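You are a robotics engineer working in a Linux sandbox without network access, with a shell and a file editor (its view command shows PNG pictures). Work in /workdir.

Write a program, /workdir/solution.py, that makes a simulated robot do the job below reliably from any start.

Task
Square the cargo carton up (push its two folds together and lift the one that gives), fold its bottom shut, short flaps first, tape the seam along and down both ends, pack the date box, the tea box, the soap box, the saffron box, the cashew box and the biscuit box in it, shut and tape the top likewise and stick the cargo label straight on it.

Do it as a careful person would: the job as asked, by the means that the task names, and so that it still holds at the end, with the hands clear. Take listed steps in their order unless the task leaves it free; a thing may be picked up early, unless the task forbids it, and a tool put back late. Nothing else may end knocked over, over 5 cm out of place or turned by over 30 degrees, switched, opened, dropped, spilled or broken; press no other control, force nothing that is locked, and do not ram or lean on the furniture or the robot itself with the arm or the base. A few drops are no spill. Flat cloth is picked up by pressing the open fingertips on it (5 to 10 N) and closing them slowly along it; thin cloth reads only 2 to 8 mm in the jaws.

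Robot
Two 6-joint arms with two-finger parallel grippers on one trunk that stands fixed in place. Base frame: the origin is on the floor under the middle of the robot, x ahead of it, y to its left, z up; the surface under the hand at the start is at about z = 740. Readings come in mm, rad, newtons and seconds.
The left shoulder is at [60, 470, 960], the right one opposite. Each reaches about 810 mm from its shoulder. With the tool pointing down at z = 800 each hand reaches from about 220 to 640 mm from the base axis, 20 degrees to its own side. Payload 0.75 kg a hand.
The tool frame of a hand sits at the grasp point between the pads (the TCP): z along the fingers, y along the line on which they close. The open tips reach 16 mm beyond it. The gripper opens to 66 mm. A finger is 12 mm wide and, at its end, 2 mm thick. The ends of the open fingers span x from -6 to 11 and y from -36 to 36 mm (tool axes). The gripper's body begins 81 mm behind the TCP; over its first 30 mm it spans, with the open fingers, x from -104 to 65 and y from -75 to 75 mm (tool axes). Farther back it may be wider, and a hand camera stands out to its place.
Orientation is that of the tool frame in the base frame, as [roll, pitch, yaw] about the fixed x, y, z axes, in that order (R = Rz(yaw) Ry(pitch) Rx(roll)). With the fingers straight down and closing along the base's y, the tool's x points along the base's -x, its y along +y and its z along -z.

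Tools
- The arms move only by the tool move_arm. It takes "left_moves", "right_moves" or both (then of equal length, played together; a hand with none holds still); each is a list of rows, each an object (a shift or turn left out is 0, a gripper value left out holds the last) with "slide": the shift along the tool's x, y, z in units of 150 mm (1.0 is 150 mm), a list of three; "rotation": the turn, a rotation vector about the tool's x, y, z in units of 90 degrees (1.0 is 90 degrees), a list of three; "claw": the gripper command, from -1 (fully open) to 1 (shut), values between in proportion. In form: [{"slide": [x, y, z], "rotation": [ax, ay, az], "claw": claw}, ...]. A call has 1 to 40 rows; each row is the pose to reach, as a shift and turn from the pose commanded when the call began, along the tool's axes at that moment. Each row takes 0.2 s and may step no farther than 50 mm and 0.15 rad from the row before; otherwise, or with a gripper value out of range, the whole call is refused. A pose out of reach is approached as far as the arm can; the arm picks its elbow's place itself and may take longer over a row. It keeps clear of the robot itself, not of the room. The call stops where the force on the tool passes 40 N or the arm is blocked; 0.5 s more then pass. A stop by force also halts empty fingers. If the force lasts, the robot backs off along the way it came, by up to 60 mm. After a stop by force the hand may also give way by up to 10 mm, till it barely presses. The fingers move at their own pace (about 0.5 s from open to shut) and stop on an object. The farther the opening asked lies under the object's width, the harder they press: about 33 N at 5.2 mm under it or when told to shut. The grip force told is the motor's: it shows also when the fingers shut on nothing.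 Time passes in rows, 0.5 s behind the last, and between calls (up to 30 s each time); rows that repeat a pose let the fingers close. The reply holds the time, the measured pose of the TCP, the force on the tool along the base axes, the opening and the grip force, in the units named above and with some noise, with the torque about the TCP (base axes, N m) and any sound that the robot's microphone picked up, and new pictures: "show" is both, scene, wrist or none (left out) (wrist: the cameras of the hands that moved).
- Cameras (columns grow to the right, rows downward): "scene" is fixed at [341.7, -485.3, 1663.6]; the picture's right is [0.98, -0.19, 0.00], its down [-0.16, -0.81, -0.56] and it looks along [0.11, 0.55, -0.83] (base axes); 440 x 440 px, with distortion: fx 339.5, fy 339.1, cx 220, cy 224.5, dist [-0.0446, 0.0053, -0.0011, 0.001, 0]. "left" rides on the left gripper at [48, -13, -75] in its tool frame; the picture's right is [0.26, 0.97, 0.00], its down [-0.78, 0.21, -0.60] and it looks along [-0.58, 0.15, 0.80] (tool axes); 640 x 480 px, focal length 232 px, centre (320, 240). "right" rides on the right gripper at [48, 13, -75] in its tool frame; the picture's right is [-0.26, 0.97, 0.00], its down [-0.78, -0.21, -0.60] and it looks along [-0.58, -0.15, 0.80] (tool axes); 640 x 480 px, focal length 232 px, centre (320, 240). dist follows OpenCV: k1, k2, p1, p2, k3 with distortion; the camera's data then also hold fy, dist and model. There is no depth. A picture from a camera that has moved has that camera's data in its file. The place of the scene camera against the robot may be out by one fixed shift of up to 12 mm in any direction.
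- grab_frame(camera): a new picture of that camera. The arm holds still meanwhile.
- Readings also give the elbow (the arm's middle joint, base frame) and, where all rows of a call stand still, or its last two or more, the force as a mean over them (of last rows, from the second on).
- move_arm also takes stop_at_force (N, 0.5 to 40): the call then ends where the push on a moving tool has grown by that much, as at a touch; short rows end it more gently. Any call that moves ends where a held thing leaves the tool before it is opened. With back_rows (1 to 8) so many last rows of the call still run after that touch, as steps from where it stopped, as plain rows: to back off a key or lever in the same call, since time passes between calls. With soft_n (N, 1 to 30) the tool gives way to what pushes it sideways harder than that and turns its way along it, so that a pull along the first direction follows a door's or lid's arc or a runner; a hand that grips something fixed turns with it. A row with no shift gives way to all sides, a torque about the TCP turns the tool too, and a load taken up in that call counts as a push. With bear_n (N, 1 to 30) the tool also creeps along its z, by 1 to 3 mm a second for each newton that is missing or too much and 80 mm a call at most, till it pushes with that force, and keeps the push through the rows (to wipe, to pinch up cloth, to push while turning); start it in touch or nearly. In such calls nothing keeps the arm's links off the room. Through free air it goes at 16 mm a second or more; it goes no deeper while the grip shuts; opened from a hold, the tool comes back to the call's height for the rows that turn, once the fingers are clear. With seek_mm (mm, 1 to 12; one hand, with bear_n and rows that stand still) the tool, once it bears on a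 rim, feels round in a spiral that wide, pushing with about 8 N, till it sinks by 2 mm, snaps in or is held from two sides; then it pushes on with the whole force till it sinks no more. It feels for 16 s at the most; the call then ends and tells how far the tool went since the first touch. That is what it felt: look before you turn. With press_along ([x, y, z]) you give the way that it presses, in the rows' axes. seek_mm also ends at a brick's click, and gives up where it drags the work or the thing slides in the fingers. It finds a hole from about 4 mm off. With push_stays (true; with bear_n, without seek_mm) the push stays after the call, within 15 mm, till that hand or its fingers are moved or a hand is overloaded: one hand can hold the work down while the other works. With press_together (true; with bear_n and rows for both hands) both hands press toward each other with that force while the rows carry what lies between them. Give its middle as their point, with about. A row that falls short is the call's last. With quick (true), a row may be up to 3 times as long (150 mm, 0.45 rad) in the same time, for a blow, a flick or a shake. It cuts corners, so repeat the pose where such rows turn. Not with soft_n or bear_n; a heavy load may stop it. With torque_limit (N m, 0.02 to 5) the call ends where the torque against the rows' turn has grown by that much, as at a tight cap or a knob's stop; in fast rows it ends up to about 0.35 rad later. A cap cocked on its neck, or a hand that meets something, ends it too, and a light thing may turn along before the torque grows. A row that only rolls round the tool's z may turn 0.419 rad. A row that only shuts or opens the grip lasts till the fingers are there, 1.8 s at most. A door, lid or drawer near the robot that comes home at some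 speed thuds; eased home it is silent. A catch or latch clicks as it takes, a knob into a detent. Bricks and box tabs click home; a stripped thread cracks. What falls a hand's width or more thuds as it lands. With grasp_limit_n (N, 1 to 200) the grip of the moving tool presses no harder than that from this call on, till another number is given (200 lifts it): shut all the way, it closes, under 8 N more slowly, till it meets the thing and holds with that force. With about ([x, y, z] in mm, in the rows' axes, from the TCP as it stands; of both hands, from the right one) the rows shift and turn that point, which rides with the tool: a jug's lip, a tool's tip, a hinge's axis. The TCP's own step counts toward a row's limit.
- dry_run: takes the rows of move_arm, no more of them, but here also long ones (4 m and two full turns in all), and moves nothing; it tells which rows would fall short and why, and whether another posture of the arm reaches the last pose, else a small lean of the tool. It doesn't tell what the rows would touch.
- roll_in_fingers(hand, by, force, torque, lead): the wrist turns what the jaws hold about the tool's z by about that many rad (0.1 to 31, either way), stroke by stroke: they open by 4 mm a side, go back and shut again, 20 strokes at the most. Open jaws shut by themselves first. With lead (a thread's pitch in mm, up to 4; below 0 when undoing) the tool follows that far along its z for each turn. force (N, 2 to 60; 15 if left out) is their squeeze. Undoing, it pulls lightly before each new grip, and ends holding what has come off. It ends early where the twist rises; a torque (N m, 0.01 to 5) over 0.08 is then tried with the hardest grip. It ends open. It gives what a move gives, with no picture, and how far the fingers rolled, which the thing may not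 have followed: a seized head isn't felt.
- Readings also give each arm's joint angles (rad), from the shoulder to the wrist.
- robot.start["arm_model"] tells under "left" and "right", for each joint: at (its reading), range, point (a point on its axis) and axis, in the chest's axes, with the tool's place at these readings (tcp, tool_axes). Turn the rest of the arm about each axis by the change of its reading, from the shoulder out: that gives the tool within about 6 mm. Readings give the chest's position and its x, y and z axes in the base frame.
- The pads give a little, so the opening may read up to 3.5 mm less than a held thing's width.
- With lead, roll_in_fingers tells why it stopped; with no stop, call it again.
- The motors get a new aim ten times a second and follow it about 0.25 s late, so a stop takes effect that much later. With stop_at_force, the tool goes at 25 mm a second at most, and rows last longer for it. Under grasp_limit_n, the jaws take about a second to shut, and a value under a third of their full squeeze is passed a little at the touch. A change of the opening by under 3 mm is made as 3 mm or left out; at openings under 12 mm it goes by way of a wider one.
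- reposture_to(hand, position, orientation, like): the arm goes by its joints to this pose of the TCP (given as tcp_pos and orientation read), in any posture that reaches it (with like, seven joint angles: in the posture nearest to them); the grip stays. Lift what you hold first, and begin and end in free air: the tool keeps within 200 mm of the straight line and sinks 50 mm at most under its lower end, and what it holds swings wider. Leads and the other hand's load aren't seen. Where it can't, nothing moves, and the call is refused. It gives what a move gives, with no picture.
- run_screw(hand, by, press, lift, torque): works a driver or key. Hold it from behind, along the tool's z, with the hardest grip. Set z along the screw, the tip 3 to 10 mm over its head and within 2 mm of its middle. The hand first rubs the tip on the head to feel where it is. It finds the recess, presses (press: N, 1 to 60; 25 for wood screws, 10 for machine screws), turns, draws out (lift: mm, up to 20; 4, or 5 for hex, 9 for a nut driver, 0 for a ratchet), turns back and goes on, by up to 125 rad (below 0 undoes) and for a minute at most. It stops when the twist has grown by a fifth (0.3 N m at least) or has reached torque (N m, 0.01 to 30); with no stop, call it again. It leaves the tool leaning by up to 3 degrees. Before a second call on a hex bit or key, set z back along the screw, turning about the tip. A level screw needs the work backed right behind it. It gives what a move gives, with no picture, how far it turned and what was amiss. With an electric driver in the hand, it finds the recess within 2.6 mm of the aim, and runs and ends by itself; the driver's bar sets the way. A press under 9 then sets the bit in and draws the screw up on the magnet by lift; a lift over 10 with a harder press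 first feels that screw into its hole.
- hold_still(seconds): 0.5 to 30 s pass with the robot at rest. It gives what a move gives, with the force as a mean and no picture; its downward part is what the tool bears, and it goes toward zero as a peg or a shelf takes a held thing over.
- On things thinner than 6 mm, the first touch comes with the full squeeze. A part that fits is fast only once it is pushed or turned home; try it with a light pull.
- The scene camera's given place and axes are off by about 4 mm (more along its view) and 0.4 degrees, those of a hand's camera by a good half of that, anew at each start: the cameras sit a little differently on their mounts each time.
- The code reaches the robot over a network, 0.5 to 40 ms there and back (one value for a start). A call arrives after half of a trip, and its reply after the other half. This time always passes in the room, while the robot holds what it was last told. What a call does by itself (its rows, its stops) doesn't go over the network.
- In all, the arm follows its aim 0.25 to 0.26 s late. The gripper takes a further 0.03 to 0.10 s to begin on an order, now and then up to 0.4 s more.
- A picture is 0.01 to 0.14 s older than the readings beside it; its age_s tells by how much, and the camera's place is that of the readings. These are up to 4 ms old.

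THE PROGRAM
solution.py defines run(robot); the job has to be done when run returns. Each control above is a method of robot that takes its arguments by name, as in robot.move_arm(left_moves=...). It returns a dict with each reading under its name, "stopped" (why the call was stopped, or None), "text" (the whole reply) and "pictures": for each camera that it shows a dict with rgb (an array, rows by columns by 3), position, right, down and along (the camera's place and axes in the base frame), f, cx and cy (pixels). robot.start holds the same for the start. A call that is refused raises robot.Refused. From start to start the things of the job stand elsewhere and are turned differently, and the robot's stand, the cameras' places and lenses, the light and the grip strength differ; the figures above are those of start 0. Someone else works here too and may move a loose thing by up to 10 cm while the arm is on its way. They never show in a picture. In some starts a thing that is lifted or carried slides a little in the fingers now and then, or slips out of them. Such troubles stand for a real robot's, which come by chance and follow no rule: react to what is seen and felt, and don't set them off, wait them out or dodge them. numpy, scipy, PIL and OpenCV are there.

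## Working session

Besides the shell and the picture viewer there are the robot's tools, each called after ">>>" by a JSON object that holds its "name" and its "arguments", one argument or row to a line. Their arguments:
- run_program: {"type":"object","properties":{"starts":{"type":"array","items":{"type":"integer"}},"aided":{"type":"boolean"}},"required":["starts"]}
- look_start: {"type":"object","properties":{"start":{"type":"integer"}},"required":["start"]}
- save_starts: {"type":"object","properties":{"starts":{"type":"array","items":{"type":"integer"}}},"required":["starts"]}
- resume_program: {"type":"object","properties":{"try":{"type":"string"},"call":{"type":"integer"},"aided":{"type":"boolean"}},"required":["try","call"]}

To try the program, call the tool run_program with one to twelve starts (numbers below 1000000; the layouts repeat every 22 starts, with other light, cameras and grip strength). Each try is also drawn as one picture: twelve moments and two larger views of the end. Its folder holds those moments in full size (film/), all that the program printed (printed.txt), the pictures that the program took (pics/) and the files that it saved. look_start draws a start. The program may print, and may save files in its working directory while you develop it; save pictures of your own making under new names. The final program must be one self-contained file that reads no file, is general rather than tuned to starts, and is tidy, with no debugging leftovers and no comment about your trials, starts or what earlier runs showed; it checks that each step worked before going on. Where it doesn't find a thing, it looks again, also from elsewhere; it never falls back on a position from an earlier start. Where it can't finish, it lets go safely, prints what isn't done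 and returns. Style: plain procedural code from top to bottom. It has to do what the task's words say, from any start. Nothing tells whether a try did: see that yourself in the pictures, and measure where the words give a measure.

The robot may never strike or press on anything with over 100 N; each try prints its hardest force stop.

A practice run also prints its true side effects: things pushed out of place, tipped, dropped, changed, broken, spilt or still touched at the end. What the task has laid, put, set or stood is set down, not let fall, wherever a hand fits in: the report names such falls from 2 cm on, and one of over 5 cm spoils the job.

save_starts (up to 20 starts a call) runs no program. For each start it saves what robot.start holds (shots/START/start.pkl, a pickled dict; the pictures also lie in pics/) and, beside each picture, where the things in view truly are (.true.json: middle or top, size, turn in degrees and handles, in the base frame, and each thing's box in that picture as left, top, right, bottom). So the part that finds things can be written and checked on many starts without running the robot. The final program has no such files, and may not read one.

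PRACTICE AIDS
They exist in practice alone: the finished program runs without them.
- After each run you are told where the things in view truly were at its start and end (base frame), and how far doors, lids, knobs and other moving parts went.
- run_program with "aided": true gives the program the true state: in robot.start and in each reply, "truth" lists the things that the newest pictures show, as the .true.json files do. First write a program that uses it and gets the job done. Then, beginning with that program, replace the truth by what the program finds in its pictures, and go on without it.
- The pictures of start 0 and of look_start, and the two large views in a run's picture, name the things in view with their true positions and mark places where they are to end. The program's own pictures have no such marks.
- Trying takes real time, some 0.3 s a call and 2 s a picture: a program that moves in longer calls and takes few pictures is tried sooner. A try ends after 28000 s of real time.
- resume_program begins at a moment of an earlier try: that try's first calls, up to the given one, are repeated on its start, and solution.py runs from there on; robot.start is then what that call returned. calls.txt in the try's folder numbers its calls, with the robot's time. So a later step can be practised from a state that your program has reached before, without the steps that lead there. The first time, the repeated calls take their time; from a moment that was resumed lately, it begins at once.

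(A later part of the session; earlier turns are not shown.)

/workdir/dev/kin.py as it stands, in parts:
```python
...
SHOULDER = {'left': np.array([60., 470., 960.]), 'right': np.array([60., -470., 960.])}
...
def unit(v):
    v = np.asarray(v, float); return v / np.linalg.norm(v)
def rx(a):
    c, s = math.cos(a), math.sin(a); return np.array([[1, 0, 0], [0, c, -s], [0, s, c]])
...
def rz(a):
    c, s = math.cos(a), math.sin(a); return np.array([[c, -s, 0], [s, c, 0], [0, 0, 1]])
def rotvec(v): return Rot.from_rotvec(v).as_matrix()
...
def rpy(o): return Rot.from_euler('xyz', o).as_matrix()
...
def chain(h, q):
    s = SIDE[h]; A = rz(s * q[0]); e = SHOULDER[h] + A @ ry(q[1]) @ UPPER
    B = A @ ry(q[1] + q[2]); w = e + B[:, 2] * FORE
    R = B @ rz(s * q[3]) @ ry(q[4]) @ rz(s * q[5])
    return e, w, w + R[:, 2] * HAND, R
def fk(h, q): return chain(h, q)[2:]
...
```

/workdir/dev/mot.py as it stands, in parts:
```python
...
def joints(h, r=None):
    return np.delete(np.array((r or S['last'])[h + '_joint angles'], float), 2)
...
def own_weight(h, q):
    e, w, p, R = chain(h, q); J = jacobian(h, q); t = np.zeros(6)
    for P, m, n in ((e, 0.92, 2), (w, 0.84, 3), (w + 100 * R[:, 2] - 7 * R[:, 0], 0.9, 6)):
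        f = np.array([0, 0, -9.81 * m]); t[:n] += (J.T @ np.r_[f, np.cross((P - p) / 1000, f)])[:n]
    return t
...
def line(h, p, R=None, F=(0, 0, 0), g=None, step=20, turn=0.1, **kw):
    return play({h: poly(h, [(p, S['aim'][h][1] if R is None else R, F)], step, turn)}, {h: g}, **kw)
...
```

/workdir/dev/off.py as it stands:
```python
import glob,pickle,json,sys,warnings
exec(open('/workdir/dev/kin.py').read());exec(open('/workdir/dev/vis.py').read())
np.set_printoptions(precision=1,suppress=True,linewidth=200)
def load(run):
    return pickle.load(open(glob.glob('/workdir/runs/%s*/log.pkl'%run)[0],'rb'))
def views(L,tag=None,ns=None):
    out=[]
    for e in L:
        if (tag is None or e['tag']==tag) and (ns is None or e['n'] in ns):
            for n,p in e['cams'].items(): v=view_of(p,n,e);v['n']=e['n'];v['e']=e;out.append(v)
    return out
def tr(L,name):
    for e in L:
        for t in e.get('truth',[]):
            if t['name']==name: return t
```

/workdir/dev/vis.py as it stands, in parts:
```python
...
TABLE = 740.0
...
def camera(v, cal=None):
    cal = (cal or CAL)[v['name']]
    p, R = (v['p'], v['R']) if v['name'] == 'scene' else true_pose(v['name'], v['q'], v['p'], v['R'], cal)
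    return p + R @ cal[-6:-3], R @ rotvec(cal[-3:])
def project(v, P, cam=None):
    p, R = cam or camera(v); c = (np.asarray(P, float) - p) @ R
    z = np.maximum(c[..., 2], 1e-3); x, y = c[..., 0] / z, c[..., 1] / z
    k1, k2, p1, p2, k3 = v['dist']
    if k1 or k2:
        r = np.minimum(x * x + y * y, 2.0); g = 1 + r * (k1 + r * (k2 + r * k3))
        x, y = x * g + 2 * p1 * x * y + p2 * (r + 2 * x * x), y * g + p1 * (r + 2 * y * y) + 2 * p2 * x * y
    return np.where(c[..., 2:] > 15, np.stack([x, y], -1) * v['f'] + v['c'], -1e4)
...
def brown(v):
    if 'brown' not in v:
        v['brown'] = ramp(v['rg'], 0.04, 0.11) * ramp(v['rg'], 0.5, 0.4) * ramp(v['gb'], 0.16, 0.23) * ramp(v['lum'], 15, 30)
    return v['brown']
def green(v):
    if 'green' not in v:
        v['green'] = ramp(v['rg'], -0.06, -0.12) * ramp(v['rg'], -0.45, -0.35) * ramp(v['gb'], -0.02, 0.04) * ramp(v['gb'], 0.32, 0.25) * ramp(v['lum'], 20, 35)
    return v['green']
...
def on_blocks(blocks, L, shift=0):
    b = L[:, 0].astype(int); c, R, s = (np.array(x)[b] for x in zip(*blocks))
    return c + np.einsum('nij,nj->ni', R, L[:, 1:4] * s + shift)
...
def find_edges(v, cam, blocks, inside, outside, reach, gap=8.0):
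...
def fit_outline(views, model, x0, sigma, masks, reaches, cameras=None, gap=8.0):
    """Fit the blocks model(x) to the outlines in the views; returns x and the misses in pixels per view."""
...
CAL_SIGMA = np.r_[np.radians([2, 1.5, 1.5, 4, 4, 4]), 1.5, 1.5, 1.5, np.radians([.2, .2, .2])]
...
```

>>> {"name": "run_program", "arguments": {
  "starts": [0,3,9,18],
  "aided": true
}}

```text
start 0: the program ran to its end; ended at 505 s after 105 calls; force stops 0; side effects: gift saffron is still touched; picture: runs/072_start0/film.png
truly, at the start (base frame, mm): cargo carton middle [427.0, 107.0, 742.0], turned -73.0 degrees; date box middle [347.0, 339.0, 758.0], turned -76.0 degrees; cargo carton inside top [385.0, 94.0, 828.0], turned -73.0 degrees; tea box middle [352.0, 494.0, 760.0], turned -90.0 degrees; soap box middle [657.0, 161.0, 755.0], turned 98.0 degrees; saffron box middle [480.0, 331.0, 751.0], turned -47.0 degrees; cashew box middle [605.0, 279.0, 759.0], turned 175.0 degrees; biscuit box middle [533.0, 547.0, 757.0], turned 87.0 degrees; cargo label middle [360.0, -310.0, 815.0], turned -65.0 degrees; cargo carton front bottom flap middle [338.0, 80.0, 742.0], turned to 0.0 degrees (shut 90.0, open 0.0); cargo carton left bottom flap middle [331.0, 115.0, 749.0], turned to 0.0 degrees (shut 90.0, open 0.0); cargo carton back bottom flap middle [387.0, -83.0, 752.0], turned to 0.0 degrees (shut 90.0, open 0.0); cargo carton left wall middle [417.0, 141.0, 749.0], turned to 2.0 degrees (shut 90.0, open 0.0); cargo carton back wall middle [477.0, -55.0, 752.0], turned to 178.0 degrees (shut 90.0, open 0.0); cargo carton left top flap middle [503.0, 167.0, 749.0], turned to 0.0 degrees (shut 90.0, open 0.0); cargo carton front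 top flap middle [517.0, 135.0, 742.0], turned to 0.0 degrees (shut 90.0, open 0.0)
truly, at the end (base frame, mm): cargo carton middle [427.0, 107.0, 742.0], turned -73.0 degrees; date box middle [347.0, 339.0, 758.0], turned -76.0 degrees; cargo carton inside top [385.0, 94.0, 828.0], turned -73.0 degrees; tea box middle [352.0, 494.0, 760.0], turned -90.0 degrees; soap box middle [657.0, 161.0, 755.0], turned 98.0 degrees; saffron box middle [471.0, 448.0, 943.0], turned -175.0 degrees; cashew box middle [605.0, 279.0, 759.0], turned 175.0 degrees; biscuit box middle [533.0, 547.0, 757.0], turned 87.0 degrees; cargo label middle [360.0, -310.0, 815.0], turned -65.0 degrees; label feeder middle [383.0, -299.0, 777.0], turned -65.0 degrees; cargo carton left top flap middle [503.0, 167.0, 749.0], turned to 0.0 degrees (shut 90.0, open 0.0); cargo carton left wall middle [417.0, 141.0, 749.0], turned to 2.0 degrees (shut 90.0, open 0.0); cargo carton front top flap middle [517.0, 135.0, 742.0], turned to 0.0 degrees (shut 90.0, open 0.0); cargo carton left bottom flap middle [331.0, 115.0, 749.0], turned to 0.0 degrees (shut 90.0, open 0.0); cargo carton front bottom flap middle [338.0, 80.0, 742.0], turned to 0.0 degrees (shut 90.0, open 0.0)
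truly, parts that move: cargo carton front bottom flap turns from 90 (shut) to 0 (open) degrees: 0 at the start, 0 to 0 on the way, 0 at the end; cargo carton left bottom flap turns from 90 (shut) to 0 (open) degrees: 0 at the start, 0 to 0 on the way, 0 at the end; cargo carton back bottom flap turns from 90 (shut) to 0 (open) degrees: 0 at the start, 0 to 0 on the way, 0 at the end; cargo carton left wall turns from 90 (shut) to 0 (open) degrees: 2 at the start, 2 to 2 on the way, 2 at the end; cargo carton back wall turns from 90 (shut) to 0 (open) degrees: 178 at the start, 178 to 178 on the way, 178 at the end; cargo carton left top flap turns from 90 (shut) to 0 (open) degrees: 0 at the start, 0 to 0 on the way, 0 at the end; cargo carton front top flap turns from 90 (shut) to 0 (open) degrees: 0 at the start, 0 to 0 on the way, 0 at the end; cargo carton back top flap turns from 90 (shut) to 0 (open) degrees: 0 at the start, 0 to 0 on the way, 0 at the end

start 3: the program ran to its end; ended at 499 s after 106 calls; force stops 0; side effects: gift biscuits was dropped, not set down; biscuit box was let fall 15 cm into its place; picture: runs/072_start3/film.png
truly, at the start (base frame, mm): cargo carton middle [370.0, 135.0, 742.0], turned -90.0 degrees; date box middle [521.0, 504.0, 758.0], turned 2.0 degrees; cargo carton inside top [325.0, 135.0, 828.0], turned -90.0 degrees; tea box middle [239.0, 525.0, 760.0], turned 174.0 degrees; soap box middle [248.0, 326.0, 755.0], turned -170.0 degrees; saffron box middle [358.0, 539.0, 751.0], turned 24.0 degrees; cashew box middle [583.0, 352.0, 759.0], turned -19.0 degrees; biscuit box middle [385.0, 344.0, 757.0], turned 34.0 degrees; cargo label middle [270.0, -265.0, 815.0], turned -90.0 degrees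; cargo carton back bottom flap middle [276.0, -35.0, 752.0], turned to 0.0 degrees (shut 90.0, open 0.0); cargo carton back wall middle [370.0, -35.0, 752.0], turned to 178.0 degrees (shut 90.0, open 0.0); cargo carton right bottom flap middle [280.0, -70.0, 745.0], turned to -0.0 degrees (shut 90.0, open 0.0); cargo carton right wall middle [370.0, -70.0, 745.0], turned to 2.0 degrees (shut 90.0, open 0.0); cargo carton front bottom flap middle [276.0, 135.0, 742.0], turned to 0.0 degrees (shut 90.0, open 0.0); cargo carton left bottom flap middle [280.0, 170.0, 749.0], turned to 0.0 degrees (shut 90.0, open 0.0); cargo carton back top flap middle [464.0, -35.0, 752.0], turned to 0.0 degrees (shut 90.0, open 0.0)
truly, at the end (base frame, mm): date box middle [521.0, 504.0, 758.0], turned 2.0 degrees; cargo carton inside top [326.0, 135.0, 828.0], turned -90.0 degrees; tea box middle [239.0, 525.0, 760.0], turned 174.0 degrees; soap box middle [248.0, 326.0, 755.0], turned -170.0 degrees; saffron box middle [358.0, 539.0, 751.0], turned 24.0 degrees; cashew box middle [583.0, 352.0, 759.0], turned -19.0 degrees; biscuit box middle [481.0, 262.0, 763.0], turned -90.0 degrees; cargo label middle [270.0, -265.0, 815.0], turned -90.0 degrees; label feeder middle [296.0, -265.0, 777.0], turned -90.0 degrees; cargo carton left top flap middle [461.0, 170.0, 748.0], turned to 0.3 degrees (shut 90.0, open 0.0); red tape gun middle [523.0, -371.0, 769.0], turned 80.0 degrees; cargo carton left wall middle [371.0, 170.0, 749.0], turned to 2.0 degrees (shut 90.0, open 0.0); cargo carton front top flap middle [464.0, 134.0, 742.0], turned to 0.0 degrees (shut 90.0, open 0.0); cargo carton left bottom flap middle [281.0, 170.0, 749.0], turned to 0.1 degrees (shut 90.0, open 0.0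); cargo carton front bottom flap middle [277.0, 135.0, 742.0], turned to 0.0 degrees (shut 90.0, open 0.0)
truly, parts that move: cargo carton back bottom flap turns from 90 (shut) to 0 (open) degrees: 0 at the start, 0 to 0.1 on the way, 0.1 at the end; cargo carton back wall turns from 90 (shut) to 0 (open) degrees: 178 at the start, 178 to 178 on the way, 178 at the end; cargo carton right bottom flap turns from 90 (shut) to 0 (open) degrees: -0 at the start, -0.1 to -0 on the way, -0.1 at the end; cargo carton right wall turns from 90 (shut) to 0 (open) degrees: 2 at the start, 2 to 2 on the way, 2 at the end; cargo carton front bottom flap turns from 90 (shut) to 0 (open) degrees: 0 at the start, 0 to 0 on the way, 0 at the end; cargo carton left bottom flap turns from 90 (shut) to 0 (open) degrees: 0 at the start, 0 to 0.1 on the way, 0.1 at the end; cargo carton back top flap turns from 90 (shut) to 0 (open) degrees: 0 at the start, 0 to 0.1 on the way, 0.1 at the end; cargo carton left wall turns from 90 (shut) to 0 (open) degrees: 2 at the start, 2 to 2 on the way, 2 at the end

start 9: the program ran to its end; ended at 502 s after 105 calls; force stops 0; side effects: gift cashews is still touched; picture: runs/072_start9/film.png
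truly, at the start (base frame, mm): cargo carton middle [470.0, 135.0, 742.0], turned -90.0 degrees; date box middle [371.0, 329.0, 758.0], turned -19.0 degrees; cargo carton inside top [425.0, 135.0, 828.0], turned -90.0 degrees; tea box middle [377.0, 463.0, 760.0], turned 9.0 degrees; soap box middle [562.0, 521.0, 755.0], turned 177.0 degrees; saffron box middle [665.0, 215.0, 751.0], turned 65.0 degrees; cashew box middle [525.0, 334.0, 759.0], turned -3.0 degrees; biscuit box middle [581.0, 437.0, 757.0], turned 15.0 degrees; cargo label middle [370.0, -265.0, 815.0], turned -90.0 degrees; cargo carton back bottom flap middle [376.0, -35.0, 752.0], turned to 0.0 degrees (shut 90.0, open 0.0); cargo carton front bottom flap middle [376.0, 135.0, 742.0], turned to 0.0 degrees (shut 90.0, open 0.0); cargo carton right bottom flap middle [380.0, -70.0, 745.0], turned to -0.0 degrees (shut 90.0, open 0.0); cargo carton left bottom flap middle [380.0, 170.0, 749.0], turned to 0.0 degrees (shut 90.0, open 0.0); cargo carton back wall middle [470.0, -35.0, 752.0], turned to 178.0 degrees (shut 90.0, open 0.0); cargo carton right wall middle [470.0, -70.0, 745.0], turned to 2.0 degrees (shut 90.0, open 0.0); cargo carton left wall middle [470.0, 170.0, 749.0], turned to 2.0 degrees (shut 90.0, open 0.0)
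truly, at the end (base frame, mm): cargo carton middle [470.0, 135.0, 742.0], turned -90.0 degrees; date box middle [371.0, 329.0, 758.0], turned -19.0 degrees; cargo carton inside top [425.0, 135.0, 828.0], turned -90.0 degrees; tea box middle [377.0, 463.0, 760.0], turned 9.0 degrees; soap box middle [562.0, 521.0, 755.0], turned 177.0 degrees; saffron box middle [665.0, 215.0, 751.0], turned 65.0 degrees; cashew box middle [487.0, 447.0, 927.0], turned 179.0 degrees; biscuit box middle [581.0, 437.0, 757.0], turned 15.0 degrees; cargo label middle [370.0, -265.0, 815.0], turned -90.0 degrees; label feeder middle [396.0, -265.0, 777.0], turned -90.0 degrees; cargo carton left wall middle [470.0, 170.0, 749.0], turned to 2.0 degrees (shut 90.0, open 0.0); cargo carton left top flap middle [560.0, 170.0, 749.0], turned to 0.0 degrees (shut 90.0, open 0.0); cargo carton left bottom flap middle [380.0, 170.0, 749.0], turned to 0.0 degrees (shut 90.0, open 0.0); cargo carton front top flap middle [564.0, 135.0, 742.0], turned to 0.0 degrees (shut 90.0, open 0.0); cargo carton front bottom flap middle [376.0, 135.0, 742.0], turned to 0.0 degrees (shut 90.0, open 0.0); red tape gun middle [623.0, -371.0, 769.0], turned 80.0 degrees
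truly, parts that move: cargo carton back bottom flap turns from 90 (shut) to 0 (open) degrees: 0 at the start, 0 to 0 on the way, 0 at the end; cargo carton front bottom flap turns from 90 (shut) to 0 (open) degrees: 0 at the start, 0 to 0 on the way, 0 at the end; cargo carton right bottom flap turns from 90 (shut) to 0 (open) degrees: -0 at the start, -0 to -0 on the way, -0 at the end; cargo carton left bottom flap turns from 90 (shut) to 0 (open) degrees: 0 at the start, 0 to 0 on the way, 0 at the end; cargo carton back wall turns from 90 (shut) to 0 (open) degrees: 178 at the start, 178 to 178 on the way, 178 at the end; cargo carton right wall turns from 90 (shut) to 0 (open) degrees: 2 at the start, 2 to 2 on the way, 2 at the end; cargo carton left wall turns from 90 (shut) to 0 (open) degrees: 2 at the start, 2 to 2 on the way, 2 at the end; cargo carton left top flap turns from 90 (shut) to 0 (open) degrees: 0 at the start, 0 to 0 on the way, 0 at the end

start 18: the program ran to its end; ended at 521 s after 106 calls; force stops 0; side effects: gift biscuits is still touched; picture: runs/072_start18/film.png
truly, at the start (base frame, mm): cargo carton middle [383.0, 102.0, 742.0], turned -86.0 degrees; date box middle [331.0, 334.0, 758.0], turned 96.0 degrees; cargo carton inside top [339.0, 99.0, 828.0], turned -86.0 degrees; tea box middle [611.0, 442.0, 760.0], turned 66.0 degrees; soap box middle [308.0, 450.0, 755.0], turned -153.0 degrees; saffron box middle [509.0, 342.0, 751.0], turned -74.0 degrees; cashew box middle [619.0, 307.0, 759.0], turned 99.0 degrees; biscuit box middle [452.0, 475.0, 757.0], turned -20.0 degrees; cargo label middle [292.0, -286.0, 815.0], turned -101.0 degrees; cargo carton back bottom flap middle [300.0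, -74.0, 752.0], turned to 0.0 degrees (shut 90.0, open 0.0); cargo carton back wall middle [394.0, -68.0, 752.0], turned to 178.0 degrees (shut 90.0, open 0.0); cargo carton front bottom flap middle [289.0, 96.0, 742.0], turned to 0.0 degrees (shut 90.0, open 0.0); cargo carton left bottom flap middle [291.0, 131.0, 749.0], turned to 0.0 degrees (shut 90.0, open 0.0); cargo carton left wall middle [381.0, 137.0, 749.0], turned to 2.0 degrees (shut 90.0, open 0.0); cargo carton back top flap middle [488.0, -62.0, 752.0], turned to 0.0 degrees (shut 90.0, open 0.0); cargo carton front top flap middle [477.0, 108.0, 742.0], turned to 0.0 degrees (shut 90.0, open 0.0)
truly, at the end (base frame, mm): cargo carton middle [383.0, 102.0, 742.0], turned -86.0 degrees; date box middle [331.0, 334.0, 758.0], turned 96.0 degrees; cargo carton inside top [339.0, 99.0, 828.0], turned -86.0 degrees; tea box middle [611.0, 442.0, 760.0], turned 66.0 degrees; soap box middle [308.0, 450.0, 755.0], turned -153.0 degrees; saffron box middle [509.0, 342.0, 751.0], turned -74.0 degrees; cashew box middle [619.0, 307.0, 759.0], turned 99.0 degrees; biscuit box middle [492.0, 446.0, 944.0], turned -175.0 degrees; cargo label middle [292.0, -286.0, 815.0], turned -101.0 degrees; label feeder middle [318.0, -291.0, 777.0], turned -101.0 degrees; red tape gun middle [526.0, -390.0, 769.0], turned 88.0 degrees; cargo carton left top flap middle [471.0, 143.0, 749.0], turned to 0.0 degrees (shut 90.0, open 0.0); cargo carton left wall middle [381.0, 137.0, 749.0], turned to 2.0 degrees (shut 90.0, open 0.0); cargo carton front top flap middle [477.0, 108.0, 742.0], turned to 0.0 degrees (shut 90.0, open 0.0); cargo carton left bottom flap middle [291.0, 131.0, 749.0], turned to 0.0 degrees (shut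 90.0, open 0.0); cargo carton front bottom flap middle [289.0, 96.0, 742.0], turned to 0.0 degrees (shut 90.0, open 0.0)
truly, parts that move: cargo carton back bottom flap turns from 90 (shut) to 0 (open) degrees: 0 at the start, 0 to 0 on the way, 0 at the end; cargo carton back wall turns from 90 (shut) to 0 (open) degrees: 178 at the start, 178 to 178 on the way, 178 at the end; cargo carton front bottom flap turns from 90 (shut) to 0 (open) degrees: 0 at the start, 0 to 0 on the way, 0 at the end; cargo carton left bottom flap turns from 90 (shut) to 0 (open) degrees: 0 at the start, 0 to 0 on the way, 0 at the end; cargo carton left wall turns from 90 (shut) to 0 (open) degrees: 2 at the start, 2 to 2 on the way, 2 at the end; cargo carton back top flap turns from 90 (shut) to 0 (open) degrees: 0 at the start, 0 to 0 on the way, 0 at the end; cargo carton front top flap turns from 90 (shut) to 0 (open) degrees: 0 at the start, 0 to 0 on the way, 0 at the end; cargo carton left top flap turns from 90 (shut) to 0 (open) degrees: 0 at the start, 0 to 0 on the way, 0 at the end
```

```bash
cd /workdir; grep -n '!!' runs/072*/out.txt | cut -c1-260; for s in 0 3 9 18; do head -3 runs/072_start$s/out.txt | cut -c1-200; done; grep -A1 -E '^(3[3-9]|4[0-9]|5[0-9]) ' runs/072_start3/out.txt | cut -c1-130 | grep -v name | sed -E 's/\|r.*//' | tr '\n' ';' | cut -c1-1500
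cat > dev/fx.py <<'E'
exec(open('/workdir/dev/off.py').read()); exec(open('/workdir/dev/mot.py').read())
np.set_printoptions(precision=2,suppress=True,linewidth=200)
D={}
for s in (0,3,9,18):
    L=load('072_start%d'%s); rows=[]; name={0:'saffron',3:'biscuit',9:'cashew',18:'biscuit'}[s]+' box'
    for i,e in enumerate(L):
        if e['tag']=='ref' and e['cams']:
            t=[t for t in e['truth'] if t['name']==name]
            if t and e['left_finger_gap']>30: rows.append((joints('left',e),np.array(e['left_tcp_pos']),rpy(e['left_orientation']),np.array(t[0]['centre']),t[0]['yaw'],t[0]['tilt'],e['way']['left']))
    D[s]=(rows,L[-1]['cal']['left'])
    print(s,len(rows))
def tp(q,p,R,d):
    p0,R0=fk('left',q); p1,R1=fk('left',q+d); M=R1@R0.T; return p1+M@(p-p0),M@R
def fit(rows,terms,fix=None):
    def off(x,r):
        g=own_weight('left',r[0]); d=(x[:6] if fix is None else fix).copy(); k=12
        if 'g' in terms: d=d+np.r_[0,x[k:k+5]]*g; k+=5
        if 's' in terms: d=d+np.r_[0,x[k:k+5]]*np.tanh(g/0.1); k+=5
        if 'w' in terms: d=d+x[k:k+6]*r[6]; k+=6
        if 'q' in terms: d=d+x[k:k+6]*r[0]; k+=6
        if 'c' in terms: d=d+x[k:k+6]*np.sin(r[0])+x[k+6:k+12]*np.cos(r[0]); k+=12
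        return d
    def res(x):
        o=[]
        for r in rows:
            p,R=tp(r[0],r[1],r[2],off(x,r)); B=R@np.diag([1.,-1,-1])@rotvec(x[9:12])
            ya=(math.degrees(math.atan2(B[1,0],B[0,0]))-r[4]+90)%180-90; ti=math.degrees(math.acos(abs(B[2,2])))-r[5]
            o.append(np.r_[p+R@x[6:9]-r[3], ya*(r[5]<50), ti])
        return np.r_[np.ravel(o),x[:6]*10,x[12:]*20]
    n=12+5*('g' in terms)+5*('s' in terms)+6*('w' in terms)+6*('q' in terms)+12*('c' in terms)
    x=least_squares(res,np.zeros(n),loss='soft_l1').x; r=res(x)[:5*len(rows)].reshape(-1,5)
    return x,r
if __name__=='__main__':
  for s,(rows,cal) in D.items():
    if len(rows)<25: continue
    print('start',s,'vision',np.degrees(cal[:6]))
    x,r=fit(rows,'',cal[:6]); print('  vis rms',np.sqrt((r**2).mean(0)),'mean',r.mean(0),x[6:9])
    for terms in ('','g','gs','gw','gq','gc'):
        x,r=fit(rows,terms); print('  %3s rms'%terms,np.sqrt((r**2).mean(0)),np.degrees(x[:6]),x[6:9],np.degrees(x[12:]))
E
python3 dev/fx.py
```

```text
runs/072_start3/out.txt:111:96 ref !! stopped in row 30 (left hand): the held thing left the tool; the commanded pose is now the measured one []
[433.4 107.5   0.3] {'name': 'cargo carton', 'centre': [427.0, 107.0, 742.0], 'size': [240.0, 101.0, 4.0], 'yaw': -73.0, 'tilt': 0, 'foot_top_z': [740.0, 743.0]}
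left [ 1.4  1.  -1.1 -3.5 -0.7  0.6] [ 0.2 -0.6  0.7]
right [-1.2  0.  -0.3  2.5 -0.2  0.2] [-0.6  0.8 -2.5]
[366.2 135.5  -0. ] {'name': 'cargo carton', 'centre': [370.0, 135.0, 742.0], 'size': [240.0, 101.0, 4.0], 'yaw': -90.0, 'tilt': 0, 'foot_top_z': [740.0, 743.0]}
left [-0.   0.9 -0.7  0.1  1.6  1. ] [1.5 0.5 2.7]
right [ 0.3 -0.1  0.  -0.6  1.2 -2.9] [ 1.4  1.5 -1.7]
[473.6 137.6   0. ] {'name': 'cargo carton', 'centre': [470.0, 135.0, 742.0], 'size': [240.0, 101.0, 4.0], 'yaw': -90.0, 'tilt': 0, 'foot_top_z': [740.0, 743.0]}
left [-1.8 -0.5  0.7  2.6 -0.5  0.9] [-0.3 -1.8 -2.1]
right [ 0.6  0.7 -0.7 -0.4 -1.6  0.4] [0.1 2.1 0.4]
[374.8 104.9   0.1] {'name': 'cargo carton', 'centre': [383.0, 102.0, 742.0], 'size': [240.0, 101.0, 4.0], 'yaw': -86.0, 'tilt': 0, 'foot_top_z': [740.0, 743.0]}
left [ 2.2  0.5  0.2 -6.2  1.3 -0.4] [0.5 0.6 0.4]
right [-1.   0.1 -0.3  2.7  2.8  0. ] [-0.2  1.  -0.3]
33 biscuit |l [383 344 920] d[-2  0 -2] F[ 1  0 -2] g46 ;34  |l [406 319 880] d[-3  0 -2] F[-2  1 -1] g46 ;35  |l [330 145 944] d[ 0 -1  1] F[-3  3 -2] g46 ;36  |l [299 128 917] d[ 0  0 -1] F[-2  3 -1] g46 ;37  |l [489 487 919] d[ 0  1 -1] F[ 4  1 -1] g46 ;38  |l [353 229 961] d[ 1 -3  0] F[ 2 -2 -1] g46 ;39  |l [273 -85 892] d[-1  2 -1] F[-3  4  0] g46 ;40  |l [322  36 950] d[-1  0  1] F[ 2 -4 -2] g46 ;41  |l [330 380 906] d[1 2 0] F[ 3 -2 -1] g46 ;42  |l [314 190 926] d[-1 -1  1] F[-2  4 -1] g46 ;43  |l [309 162 938] d[ 0 -1  0] F[-2  4 -1] g46 ;44  |l [325 106 959] d[-1  0  0] F[ 0 -1 -2] g46 ;45  |l [325 187 924] d[ 2  2 -3] F[ 2 -3 -1] g46 ;46  |l [426 290 928] d[-1  0  2] F[-5  2 -2] g46 ;47  |l [550 177 906] d[-1 -1  2] F[-4  1  0] g46 ;48  |l [ 399  104 1045] d[ 1 -1  1] F[ 1  0 -2] g46 ;49  |l [502 162 934] d[0 0 1] F[-5  6 -2] g46 ;50  |l [348 129 954] d[ 1 -1 -2] F[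 4 -3  0] g46 ;51  |l [357 494 902] d[ 1 -3 -1] F[ 3 -2 -2] g46 ;52  |l [ 512  345 1010] d[ 0  2 -1] F[-3 -1 -2] g46 ;54  |l [257 -17 914] d[-1 -2  2] F[-1  4 -1] g46 ;55  |l [ 330  240 1006] d[3 1 0] F[ 4 -3 -1] g46 ;56  |l [280  81 900] d[-1  0 -1] F[-2  4  0] g46 ;57  |l [390  89 991] d[ 3  0 -2] F[ 3 -4  0] g46 ;58  |l [302 151 959] d[1 0 2] F[ 2 -3 -1] g46 ;59  |l [402 319 916] d[-1  0  0] F[0 0 0] g46 ;
0 61
3 54
9 61
18 61
start 0 vision [ 1.38  1.04 -1.12 -3.51 -0.73  0.59]
  vis rms [5.93 1.52 1.37 0.33 0.37] mean [ 5.57 -0.   -0.39 -0.01  0.02] [-4.39 -0.43 11.13]
      rms [1.57 1.51 0.74 0.35 0.36] [ 1.63 -0.03  0.04 -3.42 -0.89  0.13] [-5.18  0.09 13.14] []
    g rms [1.31 1.58 0.63 0.32 0.34] [ 1.62 -0.36  0.39 -3.36 -0.84 -0.16] [-5.01  0.08 14.08] [ 0.02 -0.07  0.86  0.15 -0.4 ]
   gs rms [1.31 1.58 0.61 0.31 0.34] [ 1.62 -0.3   0.34 -3.38 -0.84 -0.26] [-5.01  0.07 14.1 ] [ 0.02 -0.08  0.53  0.1  -0.03 -0.07  0.09  0.14  0.03 -0.36]
   gw rms [1.26 1.56 0.62 0.32 0.37] [ 1.61 -0.46  0.36 -3.37 -0.86 -0.35] [-5.06  0.2  14.27] [ 0.03 -0.06  1.06  0.26 -0.4   0.04 -0.01  0.01  0.1   0.06  0.01]
   gq rms [1.45 1.21 0.57 0.35 0.36] [ 1.47 -0.35  0.44 -3.38 -0.89 -0.57] [-4.95  0.39 14.44] [ 0.01 -0.08  0.73  0.36 -0.4   0.28  0.1  -0.    0.06  0.05 -0.03]
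   gc rms [1.36 1.25 0.59 0.31 0.36] [ 1.22 -0.32  0.38 -3.45 -0.88 -0.24] [-4.99  0.41 14.33] [ 0.01 -0.06  0.67  0.23 -0.26  0.4   0.1   0.01  0.02 -0.05 -0.04  0.25 -0.05 -0.01  0.16 -0.06 -0.08]
start 3 vision [-0.01  0.94 -0.65  0.13  1.6   1.01]
  vis rms [4.21 2.82 4.19 0.43 0.7 ] mean [-3.52 -0.41 -1.86 -0.01 -0.  ] [ 5.18  0.7  22.97]
      rms [2.05 2.73 4.   0.43 0.74] [-0.42  0.55 -0.95  0.24  1.7   0.29] [ 4.6   0.14 26.84] []
    g rms [2.03 2.74 3.95 0.42 0.72] [-0.38  1.44 -1.12  0.11  1.65 -0.35] [ 4.41  0.05 26.3 ] [-0.09  0.04 -0.68  0.37 -0.67]
   gs rms [2.04 2.71 3.97 0.41 0.71] [-0.37  1.17 -0.79  0.09  1.66 -0.46] [ 4.4   0.02 26.29] [-0.09  0.01 -0.94 -0.08 -0.08  0.29 -0.2   0.1   0.21 -0.79]
   gw rms [1.97 2.63 3.81 0.46 0.72] [-0.34  1.84 -1.63  0.12  1.7  -0.51] [ 4.54  0.13 26.11] [-0.13  0.13 -0.24  0.01 -0.69 -0.1   0.16  0.08  0.13 -0.08  0.06]
   gq rms [1.96 1.95 3.87 0.53 0.72] [ 0.01  0.1  -1.26  0.13  1.72 -0.05] [ 4.42 -0.2  25.9 ] [ 0.13 -0.05 -0.23  0.49 -0.72 -0.59 -1.35  0.27 -0.05  0.05  0.04]
   gc rms [1.76 1.94 3.86 0.52 0.73] [ 0.74  0.01 -0.55  0.17  1.65 -0.18] [ 4.44 -0.13 26.12] [ 0.15 -0.14 -0.13  0.53 -0.94 -1.05 -1.68 -0.08  0.04  0.33  0.11 -0.71  0.11 -0.2  -0.02  0.3  -0.17]
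start 9 vision [-1.76 -0.47  0.73  2.61 -0.47  0.91]
  vis rms [4.58 6.44 5.54 1.17 2.43] mean [ 1.23  4.93  1.72  0.01 -0.12] [-3.93 -0.39 16.85]
      rms [3.29 4.01 5.9  1.17 2.39] [-0.93 -0.44  0.52  2.28 -0.36  0.3 ] [-2.3   0.06 17.18] []
    g rms [3.15 3.99 5.44 1.15 2.4 ] [-0.9   0.17  1.65  2.18 -0.23  0.47] [-2.26  0.03 17.55] [-0.06 -0.26  0.27  0.53 -1.08]
   gs rms [3.09 4.03 5.46 1.08 2.42] [-0.88  0.07  1.4   2.12 -0.24  0.29] [-2.25 -0.   17.61] [-0.05 -0.27 -0.32  1.05 -0.15  0.02  0.34  0.23 -0.2  -1.65]
   gw rms [3.05 3.95 5.23 1.14 2.38] [-0.86  1.24  1.31  2.13 -0.2   0.28] [-2.23  0.05 17.67] [-0.17 -0.2   0.15  0.3  -1.09 -0.04  0.23  0.02 -0.08 -0.02 -0.04]
   gq rms [2.96 3.17 5.92 1.14 2.37] [-0.82  0.01  1.07  2.15 -0.44  0.69] [-2.43 -0.12 17.7 ] [ 0.02 -0.46  0.18  1.75 -0.97 -0.1  -0.29  0.49 -0.29  0.88  0.02]
   gc rms [2.55 3.25 5.75 1.19 2.44] [-0.    1.32  1.99  2.25 -0.55 -0.04] [-2.3   0.03 18.9 ] [ 0.11 -0.54  0.53  1.08 -1.15 -0.55 -2.09  0.04 -0.26  1.52 -0.01 -0.76 -1.55 -0.21 -0.14  0.76 -0.24]
start 18 vision [ 2.22  0.46  0.16 -6.23  1.31 -0.36]
  vis rms [7.04 3.97 1.39 0.34 0.34] mean [-6.8   3.54 -0.71 -0.    0.07] [ 5.73  1.7  14.58]
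      rms [2.24 3.22 1.71 0.38 0.61] [ 1.89  0.75 -1.03 -5.95  1.29  1.21] [ 5.35  0.57 18.58] []
    g rms [2.2  3.23 1.28 0.36 0.58] [ 1.92  1.61 -1.52 -6.11  1.3   1.11] [ 5.16  0.53 17.34] [-0.07  0.1  -0.96 -0.17  0.56]
   gs rms [2.2  3.24 1.26 0.36 0.59] [ 1.9   1.31 -1.23 -6.09  1.3   1.15] [ 5.16  0.56 17.31] [-0.08  0.1  -0.45 -0.39  0.05  0.32 -0.3  -0.23  0.08  0.5 ]
   gw rms [1.87 2.87 1.14 0.39 0.57] [ 1.95  1.69 -1.91 -6.04  1.34  1.95] [ 5.43  0.24 16.8 ] [-0.07  0.15 -0.45 -0.54  0.23 -0.31  0.    0.09  0.21 -0.03  0.04]
   gq rms [1.05 0.9  0.94 0.54 0.5 ] [ 2.57  0.39 -3.54 -6.03  1.35  0.74] [ 5.18  0.03 16.52] [ 0.14  0.17 -0.29 -0.41  0.14 -1.08 -1.04  0.79 -0.    0.11  0.04]
   gc rms [0.96 0.9  0.85 0.54 0.47] [ 2.25  0.83 -1.69 -6.04  1.33  0.61] [ 5.19  0.06 16.46] [ 0.28 -0.05 -0.28 -0.12  0.   -1.11 -2.69  0.41  0.05  0.29  0.11  0.33 -1.19 -0.7   0.03  0.07  0.06]
```

```bash
cd /workdir; cat > dev/fx2.py <<'E'
__name__='x'
exec(open('/workdir/dev/fx.py').read())
def fit2(rows,terms):
    def res(x):
        o=[]
        for r in rows:
            g=own_weight('left',r[0]); d=x[:6].copy(); k=12
            if 'g' in terms: d=d+np.r_[0,x[k:k+5]]*g/100; k+=5
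            if 'q' in terms: d=d+x[k:k+6]*r[0]/100; k+=6
            p,R=tp(r[0],r[1],r[2],d); e,w,_,_=chain('left',r[0]+d)
            if 't' in terms: p=p+x[k:k+3]; k+=3
            if 'r' in terms: M=rotvec(np.r_[x[k:k+2],0]/100); p=SHOULDER['left']+M@(p-SHOULDER['left']); R=M@R; k+=2
            if 'l' in terms: p=p+x[k]*unit(e-SHOULDER['left'])+x[k+1]*unit(w-e)+x[k+2]*rz(-(r[0][0]+d[0]))[:,1]; k+=3
            B=R@np.diag([1.,-1,-1])@rotvec(x[9:12])
            ya=(math.degrees(math.atan2(B[1,0],B[0,0]))-r[4]+90)%180-90; ti=math.degrees(math.acos(abs(B[2,2])))-r[5]
            o.append(np.r_[p+R@x[6:9]-r[3], ya*(r[5]<50), ti])
        return np.r_[np.ravel(o),x[:6]*10,x[12:]*0.1]
    n=12+5*('g' in terms)+6*('q' in terms)+3*('t' in terms)+2*('r' in terms)+3*('l' in terms)
    x=least_squares(res,np.zeros(n),loss='soft_l1').x; r=res(x)[:5*len(rows)].reshape(-1,5)
    return x,r
for s,(rows,cal) in D.items():
    print('start',s,'vision',np.degrees(cal[:6]))
    for terms in ('t','l','tr','tg','tl','tgl','tgq'):
        x,r=fit2(rows,terms); print('  %3s rms'%terms,np.sqrt((r**2).mean(0)),np.degrees(x[:6]),x[12:])
    if s in (3,9): print(np.round(r[:,:3]).astype(int).T)
E
python3 dev/fx2.py
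```

```text
0 61
3 54
9 61
18 61
start 0 vision [ 1.38  1.04 -1.12 -3.51 -0.73  0.59]
    t rms [0.37 0.38 0.48 0.3  0.33] [ 1.06  0.09 -0.48 -3.5  -0.73  0.32] [-4.78 -2.9  -1.68]
    l rms [1.5  1.56 0.62 0.32 0.34] [ 1.38  0.   -0.16 -3.51 -0.86  0.16] [-1.28 -0.49 -2.13]
   tr rms [0.32 0.33 0.27 0.29 0.28] [ 1.04 -0.43 -0.49 -3.48 -0.72 -0.11] [-4.79 -2.9  -1.08  0.41  1.05]
   tg rms [0.33 0.38 0.45 0.3  0.32] [ 1.06  0.23 -0.43 -3.49 -0.72  0.05] [-0.02 -0.02  0.57  0.33 -2.17 -4.77 -2.86 -0.73]
   tl rms [0.36 0.38 0.47 0.3  0.33] [ 1.05  0.08 -0.46 -3.51 -0.73  0.29] [-4.83 -2.9  -1.3  -0.28  0.27 -0.04]
  tgl rms [0.32 0.38 0.45 0.3  0.32] [ 1.08  0.35 -0.42 -3.48 -0.72  0.11] [-0.03 -0.04  0.56  0.36 -2.14 -4.73 -2.93 -0.67 -0.   -0.31  0.16]
  tgq rms [0.32 0.37 0.45 0.29 0.32] [ 1.07  0.36 -0.44 -3.5  -0.73  0.17] [-0.04 -0.04  0.55  0.4  -2.34 -0.03  0.1  -0.   -0.02  0.09 -0.02 -4.84 -2.86 -0.76]
start 3 vision [-0.01  0.94 -0.65  0.13  1.6   1.01]
    t rms [1.77 1.87 3.74 0.41 0.68] [-0.05 -0.14  0.13  0.16  1.69  0.23] [ 6.11 -1.2  -0.63]
    l rms [2.04 2.67 3.93 0.43 0.7 ] [-0.59 -0.04 -0.17 -0.06  1.75  1.19] [ 1.07  3.77 -2.39]
   tr rms [1.77 1.92 3.64 0.41 0.72] [-0.03 -0.17  0.09  0.13  1.73  0.24] [ 6.15 -1.12  0.02 -0.35  0.49]
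   tg rms [1.67 1.78 3.63 0.44 0.8 ] [-0.09  0.6  -0.06  0.21  1.67 -0.27] [-0.08  0.02  1.55  1.49 -4.28  5.64 -1.02  3.84]
   tl rms [1.76 1.86 3.77 0.42 0.68] [-0.12 -0.23  0.24  0.05  1.69  0.3 ] [ 5.82 -0.72 -0.01 -0.13  1.17 -1.19]
  tgl rms [1.65 1.79 3.62 0.45 0.81] [-0.13  0.85 -0.12  0.16  1.66 -0.07] [-0.12  0.01  1.61  1.46 -4.23  5.61 -0.77  3.29  0.85 -0.65 -0.69]
  tgq rms [1.65 1.74 3.65 0.43 0.81] [-0.22 -0.39  1.35  0.17  1.65 -0.1 ] [ 0.08 -0.25  1.56  1.92 -3.76  0.49 -0.92 -0.31 -0.11  0.04 -0.03  7.28 -1.85  3.12]
[[-1  0 -2 -2  1  3 -6  4 -2  4  0  1  1 -1  1 -1  0  0  0  1  0 -1  1  0  2 -1  1  0 -1  0  0  0  0 -1  0 -1  1  1  1  1  0 -1  0  1 -2  2  0 -2  0 -3  0 -3  2 -1]
 [-1 -2  2  4  1  0 -6  1  3  3  0  0  0  0 -4 -1 -1  0  2 -3  0  1  1 -1 -1 -1  0  0  0  1  0 -1  1 -2  0  0 -1  0  0  0  0 -2  0  2 -3 -3  1  1  1 -2  1  0  0  2]
 [-8 -9 -7 -7 -8 -8 -4 -6 -7 -7 -2 -2 -2 -2 -1 -2  0 -2 -1 -3  0 -1  0 -3 -2  0  1  1  0  1  1  2  1  2  1  2  1  1  1  1  1  0  2  0  4  4  3  3  3  1  4  3  5  4]]
start 9 vision [-1.76 -0.47  0.73  2.61 -0.47  0.91]
    t rms [3.19 3.69 5.96 1.18 2.4 ] [-0.67 -0.51  0.94  2.31 -0.47 -0.44] [2.78 0.64 1.82]
    l rms [3.24 3.83 5.33 1.15 2.38] [-1.23 -1.06  1.2   1.87 -0.19 -0.44] [-0.14  4.21 -3.65]
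   tr rms [3.03 3.73 5.25 1.22 2.49] [-0.67 -0.18  0.88  2.26 -0.37 -0.46] [ 2.77  0.52  2.73 -0.83  0.42]
   tg rms [2.71 3.5  5.47 1.15 2.61] [-0.66  1.19  1.91  2.19 -0.32 -0.74] [-0.17 -0.47  3.78  3.89 -4.08  2.12  0.89 12.09]
   tl rms [3.13 3.58 5.36 1.14 2.39] [-1.08 -0.95  1.37  1.82 -0.34 -1.26] [ 1.63  1.93  3.16 -0.99  4.84 -5.18]
  tgl rms [2.81 3.47 5.41 1.14 2.57] [-1.    0.21  1.76  1.82 -0.3  -1.3 ] [-0.07 -0.28  3.66  3.58 -4.77  1.74  1.82 11.4  -0.09  2.64 -4.37]
  tgq rms [2.45 2.9  5.96 1.1  2.55] [-0.89  2.15  1.68  2.11 -0.49  0.15] [-0.48 -0.45  3.49  4.86 -4.92  0.71  2.54  0.34 -0.56  0.97 -0.07  4.52 -0.67 11.94]
[[  0   0  -2  -1  -1  -1   2   3  -2   1   2   0   0  -1  -1   0  -1   0   0   0   0  -1  -1   0   4   3   0   2   2   1   2   0   0  -2  -3  -1   1   2   1  -3   2  -1   5  -1   1   1   8  -3   3
   -6  -8  -4   4   0  -1  -2  -2   2  -1   2  -1]
 [  0  -1   0   1   1  -1   0  -1   1   0   1  -1   0  -1  -6  -1   0  -1   3  -5  -1   0   1  -4  -1   3   0  -2  -5   1   0  -1  -1   1  -6  -1   0   0   0   1   1   2  -1   2  -5  -1   1   5   1
  -11   2   3   7   1   6   1   3  -6   4   1  -3]
 [ -1  -1  -4   0  -1  -2  -3  -1  -2  -2  -2  -1  -3  -1  -3  -2   0  -2  -3  -4   1   0   0  -3  -3  -5  -2  -2   0  -2  -4   0  -1  -2  -1   2   1   4   7   4   1   3   8   0  11  14  10   9  12
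    1   6   9  11  10  12  12  12  12   3  11  12]]
start 18 vision [ 2.22  0.46  0.16 -6.23  1.31 -0.36]
    t rms [0.47 0.42 0.71 0.32 0.32] [ 1.93 -0.03  0.51 -6.07  1.33  0.74] [ 7.27 -5.29  1.02]
    l rms [1.79 2.91 1.18 0.3  0.38] [ 1.48  0.15 -0.   -6.35  1.27  0.13] [ 3.6   3.77 -4.37]
   tr rms [0.47 0.35 0.4  0.3  0.28] [ 1.92 -0.6   0.52 -6.05  1.32  0.73] [ 7.28 -5.31  0.97  0.74  0.67]
   tg rms [0.44 0.42 0.69 0.31 0.31] [ 1.95 -0.14  0.74 -6.07  1.33  0.64] [ 0.02 -0.08  0.38  0.41  2.76  7.39 -5.3   1.44]
   tl rms [0.45 0.4  0.7  0.31 0.31] [ 1.84 -0.07  0.52 -6.16  1.32  0.61] [ 7.26 -4.98  0.56  0.36 -0.04 -1.23]
  tgl rms [0.43 0.4  0.68 0.3  0.3 ] [ 1.86 -0.13  0.68 -6.14  1.32  0.56] [ 0.01 -0.06  0.33  0.34  2.82  7.34 -5.04  1.11  0.25 -0.   -1.03]
  tgq rms [0.45 0.4  0.67 0.29 0.31] [ 1.99 -0.02  0.21 -6.07  1.34  0.62] [ 0.03 -0.    0.4   0.27  2.8  -0.2  -0.13  0.17 -0.05 -0.07  0.04  6.55 -4.9   1.81]
```

```bash
cd /workdir; cat > dev/fx3.py <<'E'
exec(open('/workdir/dev/off.py').read())
np.set_printoptions(precision=2,suppress=True,linewidth=200)
def cam2(v,x):
    if v['name']=='scene': return camera(v,{'scene':x[3:9]})
    h=v['name']; k=9+17*(h=='right'); p,R=camera(v,{h:x[k:k+12]}); M=rotvec(np.r_[x[k+15:k+17],0])
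    return SHOULDER[h]+M@(p-SHOULDER[h])+x[k+12:k+15],M@R
for s in (0,18,3,9):
    L=load('072_start%d'%s); V=views(L,'cal')+views(L,'start'); t=tr(L,'cargo carton'); x0=np.r_[t['centre'][:2],math.radians(t['yaw']+90)]; c=L[-1]['cal']
    A=np.r_[CAL_SIGMA,8,8,8,0.012,0.012]
    x=np.r_[x0,np.zeros(6),c['left'],np.zeros(5),c['right'],np.zeros(5)]; x[9+6:9+12]=0; x[26+6:26+12]=0
    x,miss=fit_outline(V,flat_blocks,x,np.r_[0.3,0.3,0.004,5,5,5,np.radians([.3]*3),A,A],lambda v:(brown(v),green(v)),(15,8,4,3,2),lambda x:[cam2(v,x) for v in V],12.)
    m=np.concatenate(miss); print(s,'median miss',np.median(np.abs(m)),len(m),'scene',x[3:6],np.degrees(x[6:9]))
    for k in (9,26): print('  ',np.degrees(x[k:k+6]),x[k+6:k+9],np.degrees(x[k+9:k+12]),'base',x[k+12:k+15],np.degrees(x[k+15:k+17]))
E
time python3 dev/fx3.py
```

```text
0 median miss 0.39418745771514785 2688 scene [1.08 1.86 0.62] [-0.2   0.14 -0.05]
   [ 1.12  0.45 -0.91 -3.52 -0.72  0.47] [-0.03 -0.25  0.7 ] [0.12 0.06 0.06] base [-6.8  -1.4  -2.13] [-0.12  0.38]
   [-0.97 -0.08 -0.21  2.47 -0.24  0.13] [-0.87  0.59 -2.36] [-0.15  0.19  0.15] base [-3.69 -2.99 -1.9 ] [0.17 0.03]
18 median miss 0.4627575182299924 2633 scene [0.05 3.36 2.21] [-0.24 -0.27  0.07]
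   [ 1.62 -0.65  0.67 -6.16  1.37 -0.6 ] [0.86 1.37 0.21] [ 0.21 -0.16 -0.13] base [ 4.52 -7.3  -4.13] [0.25 0.05]
   [-0.9   0.36 -0.36  2.67  2.77 -0.2 ] [-0.41  0.94 -0.66] [-0.27  0.17  0.13] base [ 9.92 -3.61  0.75] [ 0.12 -0.01]
3 median miss 0.512788572064335 2702 scene [3.93 4.74 4.8 ] [-0.19  0.17 -0.09]
   [ 0.13  1.93 -1.13  0.08  1.55  1.31] [0.5  0.33 2.76] [0.04 0.18 0.13] base [1.76 0.53 1.22] [-0.07 -0.65]
   [ 0.61 -0.84  0.15 -0.48  1.38 -2.57] [ 1.97  1.16 -1.04] [ 0.14  0.06 -0.  ] base [ 7.62 -2.63 -1.21] [-0.31  0.32]
9 median miss 0.3681862690126095 2908 scene [-1.89  7.49 -6.03] [-0.21 -0.36  0.04]
   [-1.07  0.18  0.54  2.61 -0.53  0.99] [ 0.01 -1.66 -2.35] [-0.04 -0.06 -0.04] base [-1.09  3.23 -1.75] [-0.27 -0.51]
   [ 0.12  0.1  -0.51 -0.39 -1.59  0.45] [0.08 1.72 1.15] [-0.14  0.08  0.06] base [-8.84  0.03 -2.44] [-0.09  0.06]
real	0m31.035s
user	0m53.971s
sys	0m0.433s
```

```bash
cd /workdir; cat > dev/fx4.py <<'E'
exec(open('/workdir/dev/off.py').read())
np.set_printoptions(precision=2,suppress=True,linewidth=200)
TRUE={0:np.r_[np.radians([1.04,-0.43,-0.49,-3.48,-0.72,-0.11]),np.zeros(6),-4.79,-2.9,-1.08,0.0041,0.0105],18:np.r_[np.radians([1.92,-0.6,0.52,-6.05,1.32,0.73]),np.zeros(6),7.28,-5.31,0.97,0.0074,0.0067]}
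def based(h,p,R,x):
    M=rotvec(np.r_[x[15:17],0]); return SHOULDER[h]+M@(p-SHOULDER[h])+x[12:15],M@R
def cam2(v,x): return based(v['name'],*camera(v,{v['name']:x[:12]}),x)
def parts(x):
    R = rz(x[2]); o = np.array([x[0], x[1], TABLE]); out = []; k=3
    for y, z, w, d, a in ((0, 2, 120, 137, 0), (-205, 5.5, 85, 133, -0.035), (35, 8.5, 85, 133, -0.035), (-170, 11.7, 120, 137, 0)):
        out.append((o + R @ [0, y+x[k], z+x[k+1]], R @ rx(a), np.array([d+x[k+2], w - 1.5+x[k+3], 1.75]))); k+=4
    return out
if __name__=='__main__':
  for s in (0,18):
    L=load('072_start%d'%s); V=[v for v in views(L,'cal')+views(L,'start')+views(L,'ref') if v['name']=='left']; t=tr(L,'cargo carton'); x0=np.r_[t['centre'][:2],math.radians(t['yaw']+90)]
    V=[v for v in V if v['e']['left_finger_gap']>60]
    x=np.r_[x0,np.zeros(16),TRUE[s]]
    x,miss=fit_outline(V,parts,x,np.r_[0.5,0.5,0.005,np.tile([1.5,0.5,2,2],4),np.radians([.03,.05,.05,.03,.03,1]),2,2,2,np.radians([.3]*3),.3,.3,.3,.0005,.0005],lambda v:(brown(v),green(v)),(15,8,4,3,2),lambda x:[cam2(v,x[19:]) for v in V],8.)
    m=np.concatenate(miss); print(s,'median miss',np.median(np.abs(m)),len(m),x[:3]-x0); print(x[3:19].reshape(4,4)); k=19
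    print('  ',np.degrees(x[k:k+6]),x[k+6:k+9],np.degrees(x[k+9:k+12]),'base',x[k+12:k+15],np.degrees(x[k+15:k+17]))
    print([ (round(float(np.median(r)),1),round(float(np.median(np.abs(r))),1)) for r in miss if len(r)])
    v=V[3]; im=cv2.resize(v['rgb'],None,fx=2,fy=2,interpolation=cv2.INTER_CUBIC)
    ims=[]
    for v in V[1:5]:
        im=cv2.resize(v['rgb'],None,fx=2,fy=2,interpolation=cv2.INTER_CUBIC); c=cam2(v,x[19:]); B=parts(x); Lp,n,u=find_edges(v,c,B,brown(v),green(v),2); r=((project(v,on_blocks(B,Lp),c)-u)*n).sum(1)
        for a,b,e in zip(u,n,r): cv2.line(im,tuple((a*2+.5).astype(int)),tuple((a*2+.5+b*e*20).astype(int)),(255,0,0),1)
        ims.append(cv2.resize(im,None,fx=.6,fy=.6,interpolation=cv2.INTER_AREA))
    cv2.imwrite('/workdir/v.png',np.vstack([np.hstack(ims[:2]),np.hstack(ims[2:])])[...,::-1])
E
time python3 dev/fx4.py
```

```text
0 median miss 0.28785456755711797 2140 [0.67 0.27 0.  ]
[[ 0.03  0.56 -1.27  0.04]
 [ 0.66  2.07  4.49  0.03]
 [-0.42 -0.18 -0.25 -0.64]
 [ 0.3  -1.08 -0.18 -0.54]]
   [ 1.06 -0.35 -0.55 -3.47 -0.72  0.51] [-1.96 -1.42  1.71] [0.08 0.21 0.15] base [-5.03 -3.   -1.57] [0.27 0.65]
[(-0.1, 0.2), (0.1, 0.2), (-0.2, 0.3), (0.1, 0.5), (0.1, 0.3), (-0.1, 0.2), (0.0, 0.2), (0.0, 0.3), (0.1, 0.6), (0.0, 0.3), (-0.0, 0.5)]
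18 median miss 0.3421019272224257 1759 [-0.08  0.03 -0.01]
[[ 0.24  0.99 -0.31  0.43]
 [-0.48  0.52  0.54  1.14]
 [ 0.12 -0.15  0.61  0.29]
 [ 0.43 -0.33  0.3  -0.79]]
   [ 1.92 -0.58  0.57 -6.14  1.35 -0.41] [1.49 0.21 0.28] [ 0.11 -0.24 -0.06] base [ 7.31 -5.32  0.6 ] [0.45 0.39]
[(-0.1, 0.2), (0.1, 0.3), (-0.3, 0.5), (-0.3, 0.9), (-0.1, 0.4), (0.2, 0.4), (0.1, 0.2), (-0.1, 0.2), (0.1, 0.3), (0.3, 0.5), (-0.0, 1.2)]
real	0m10.289s
user	0m15.582s
sys	0m0.693s
```

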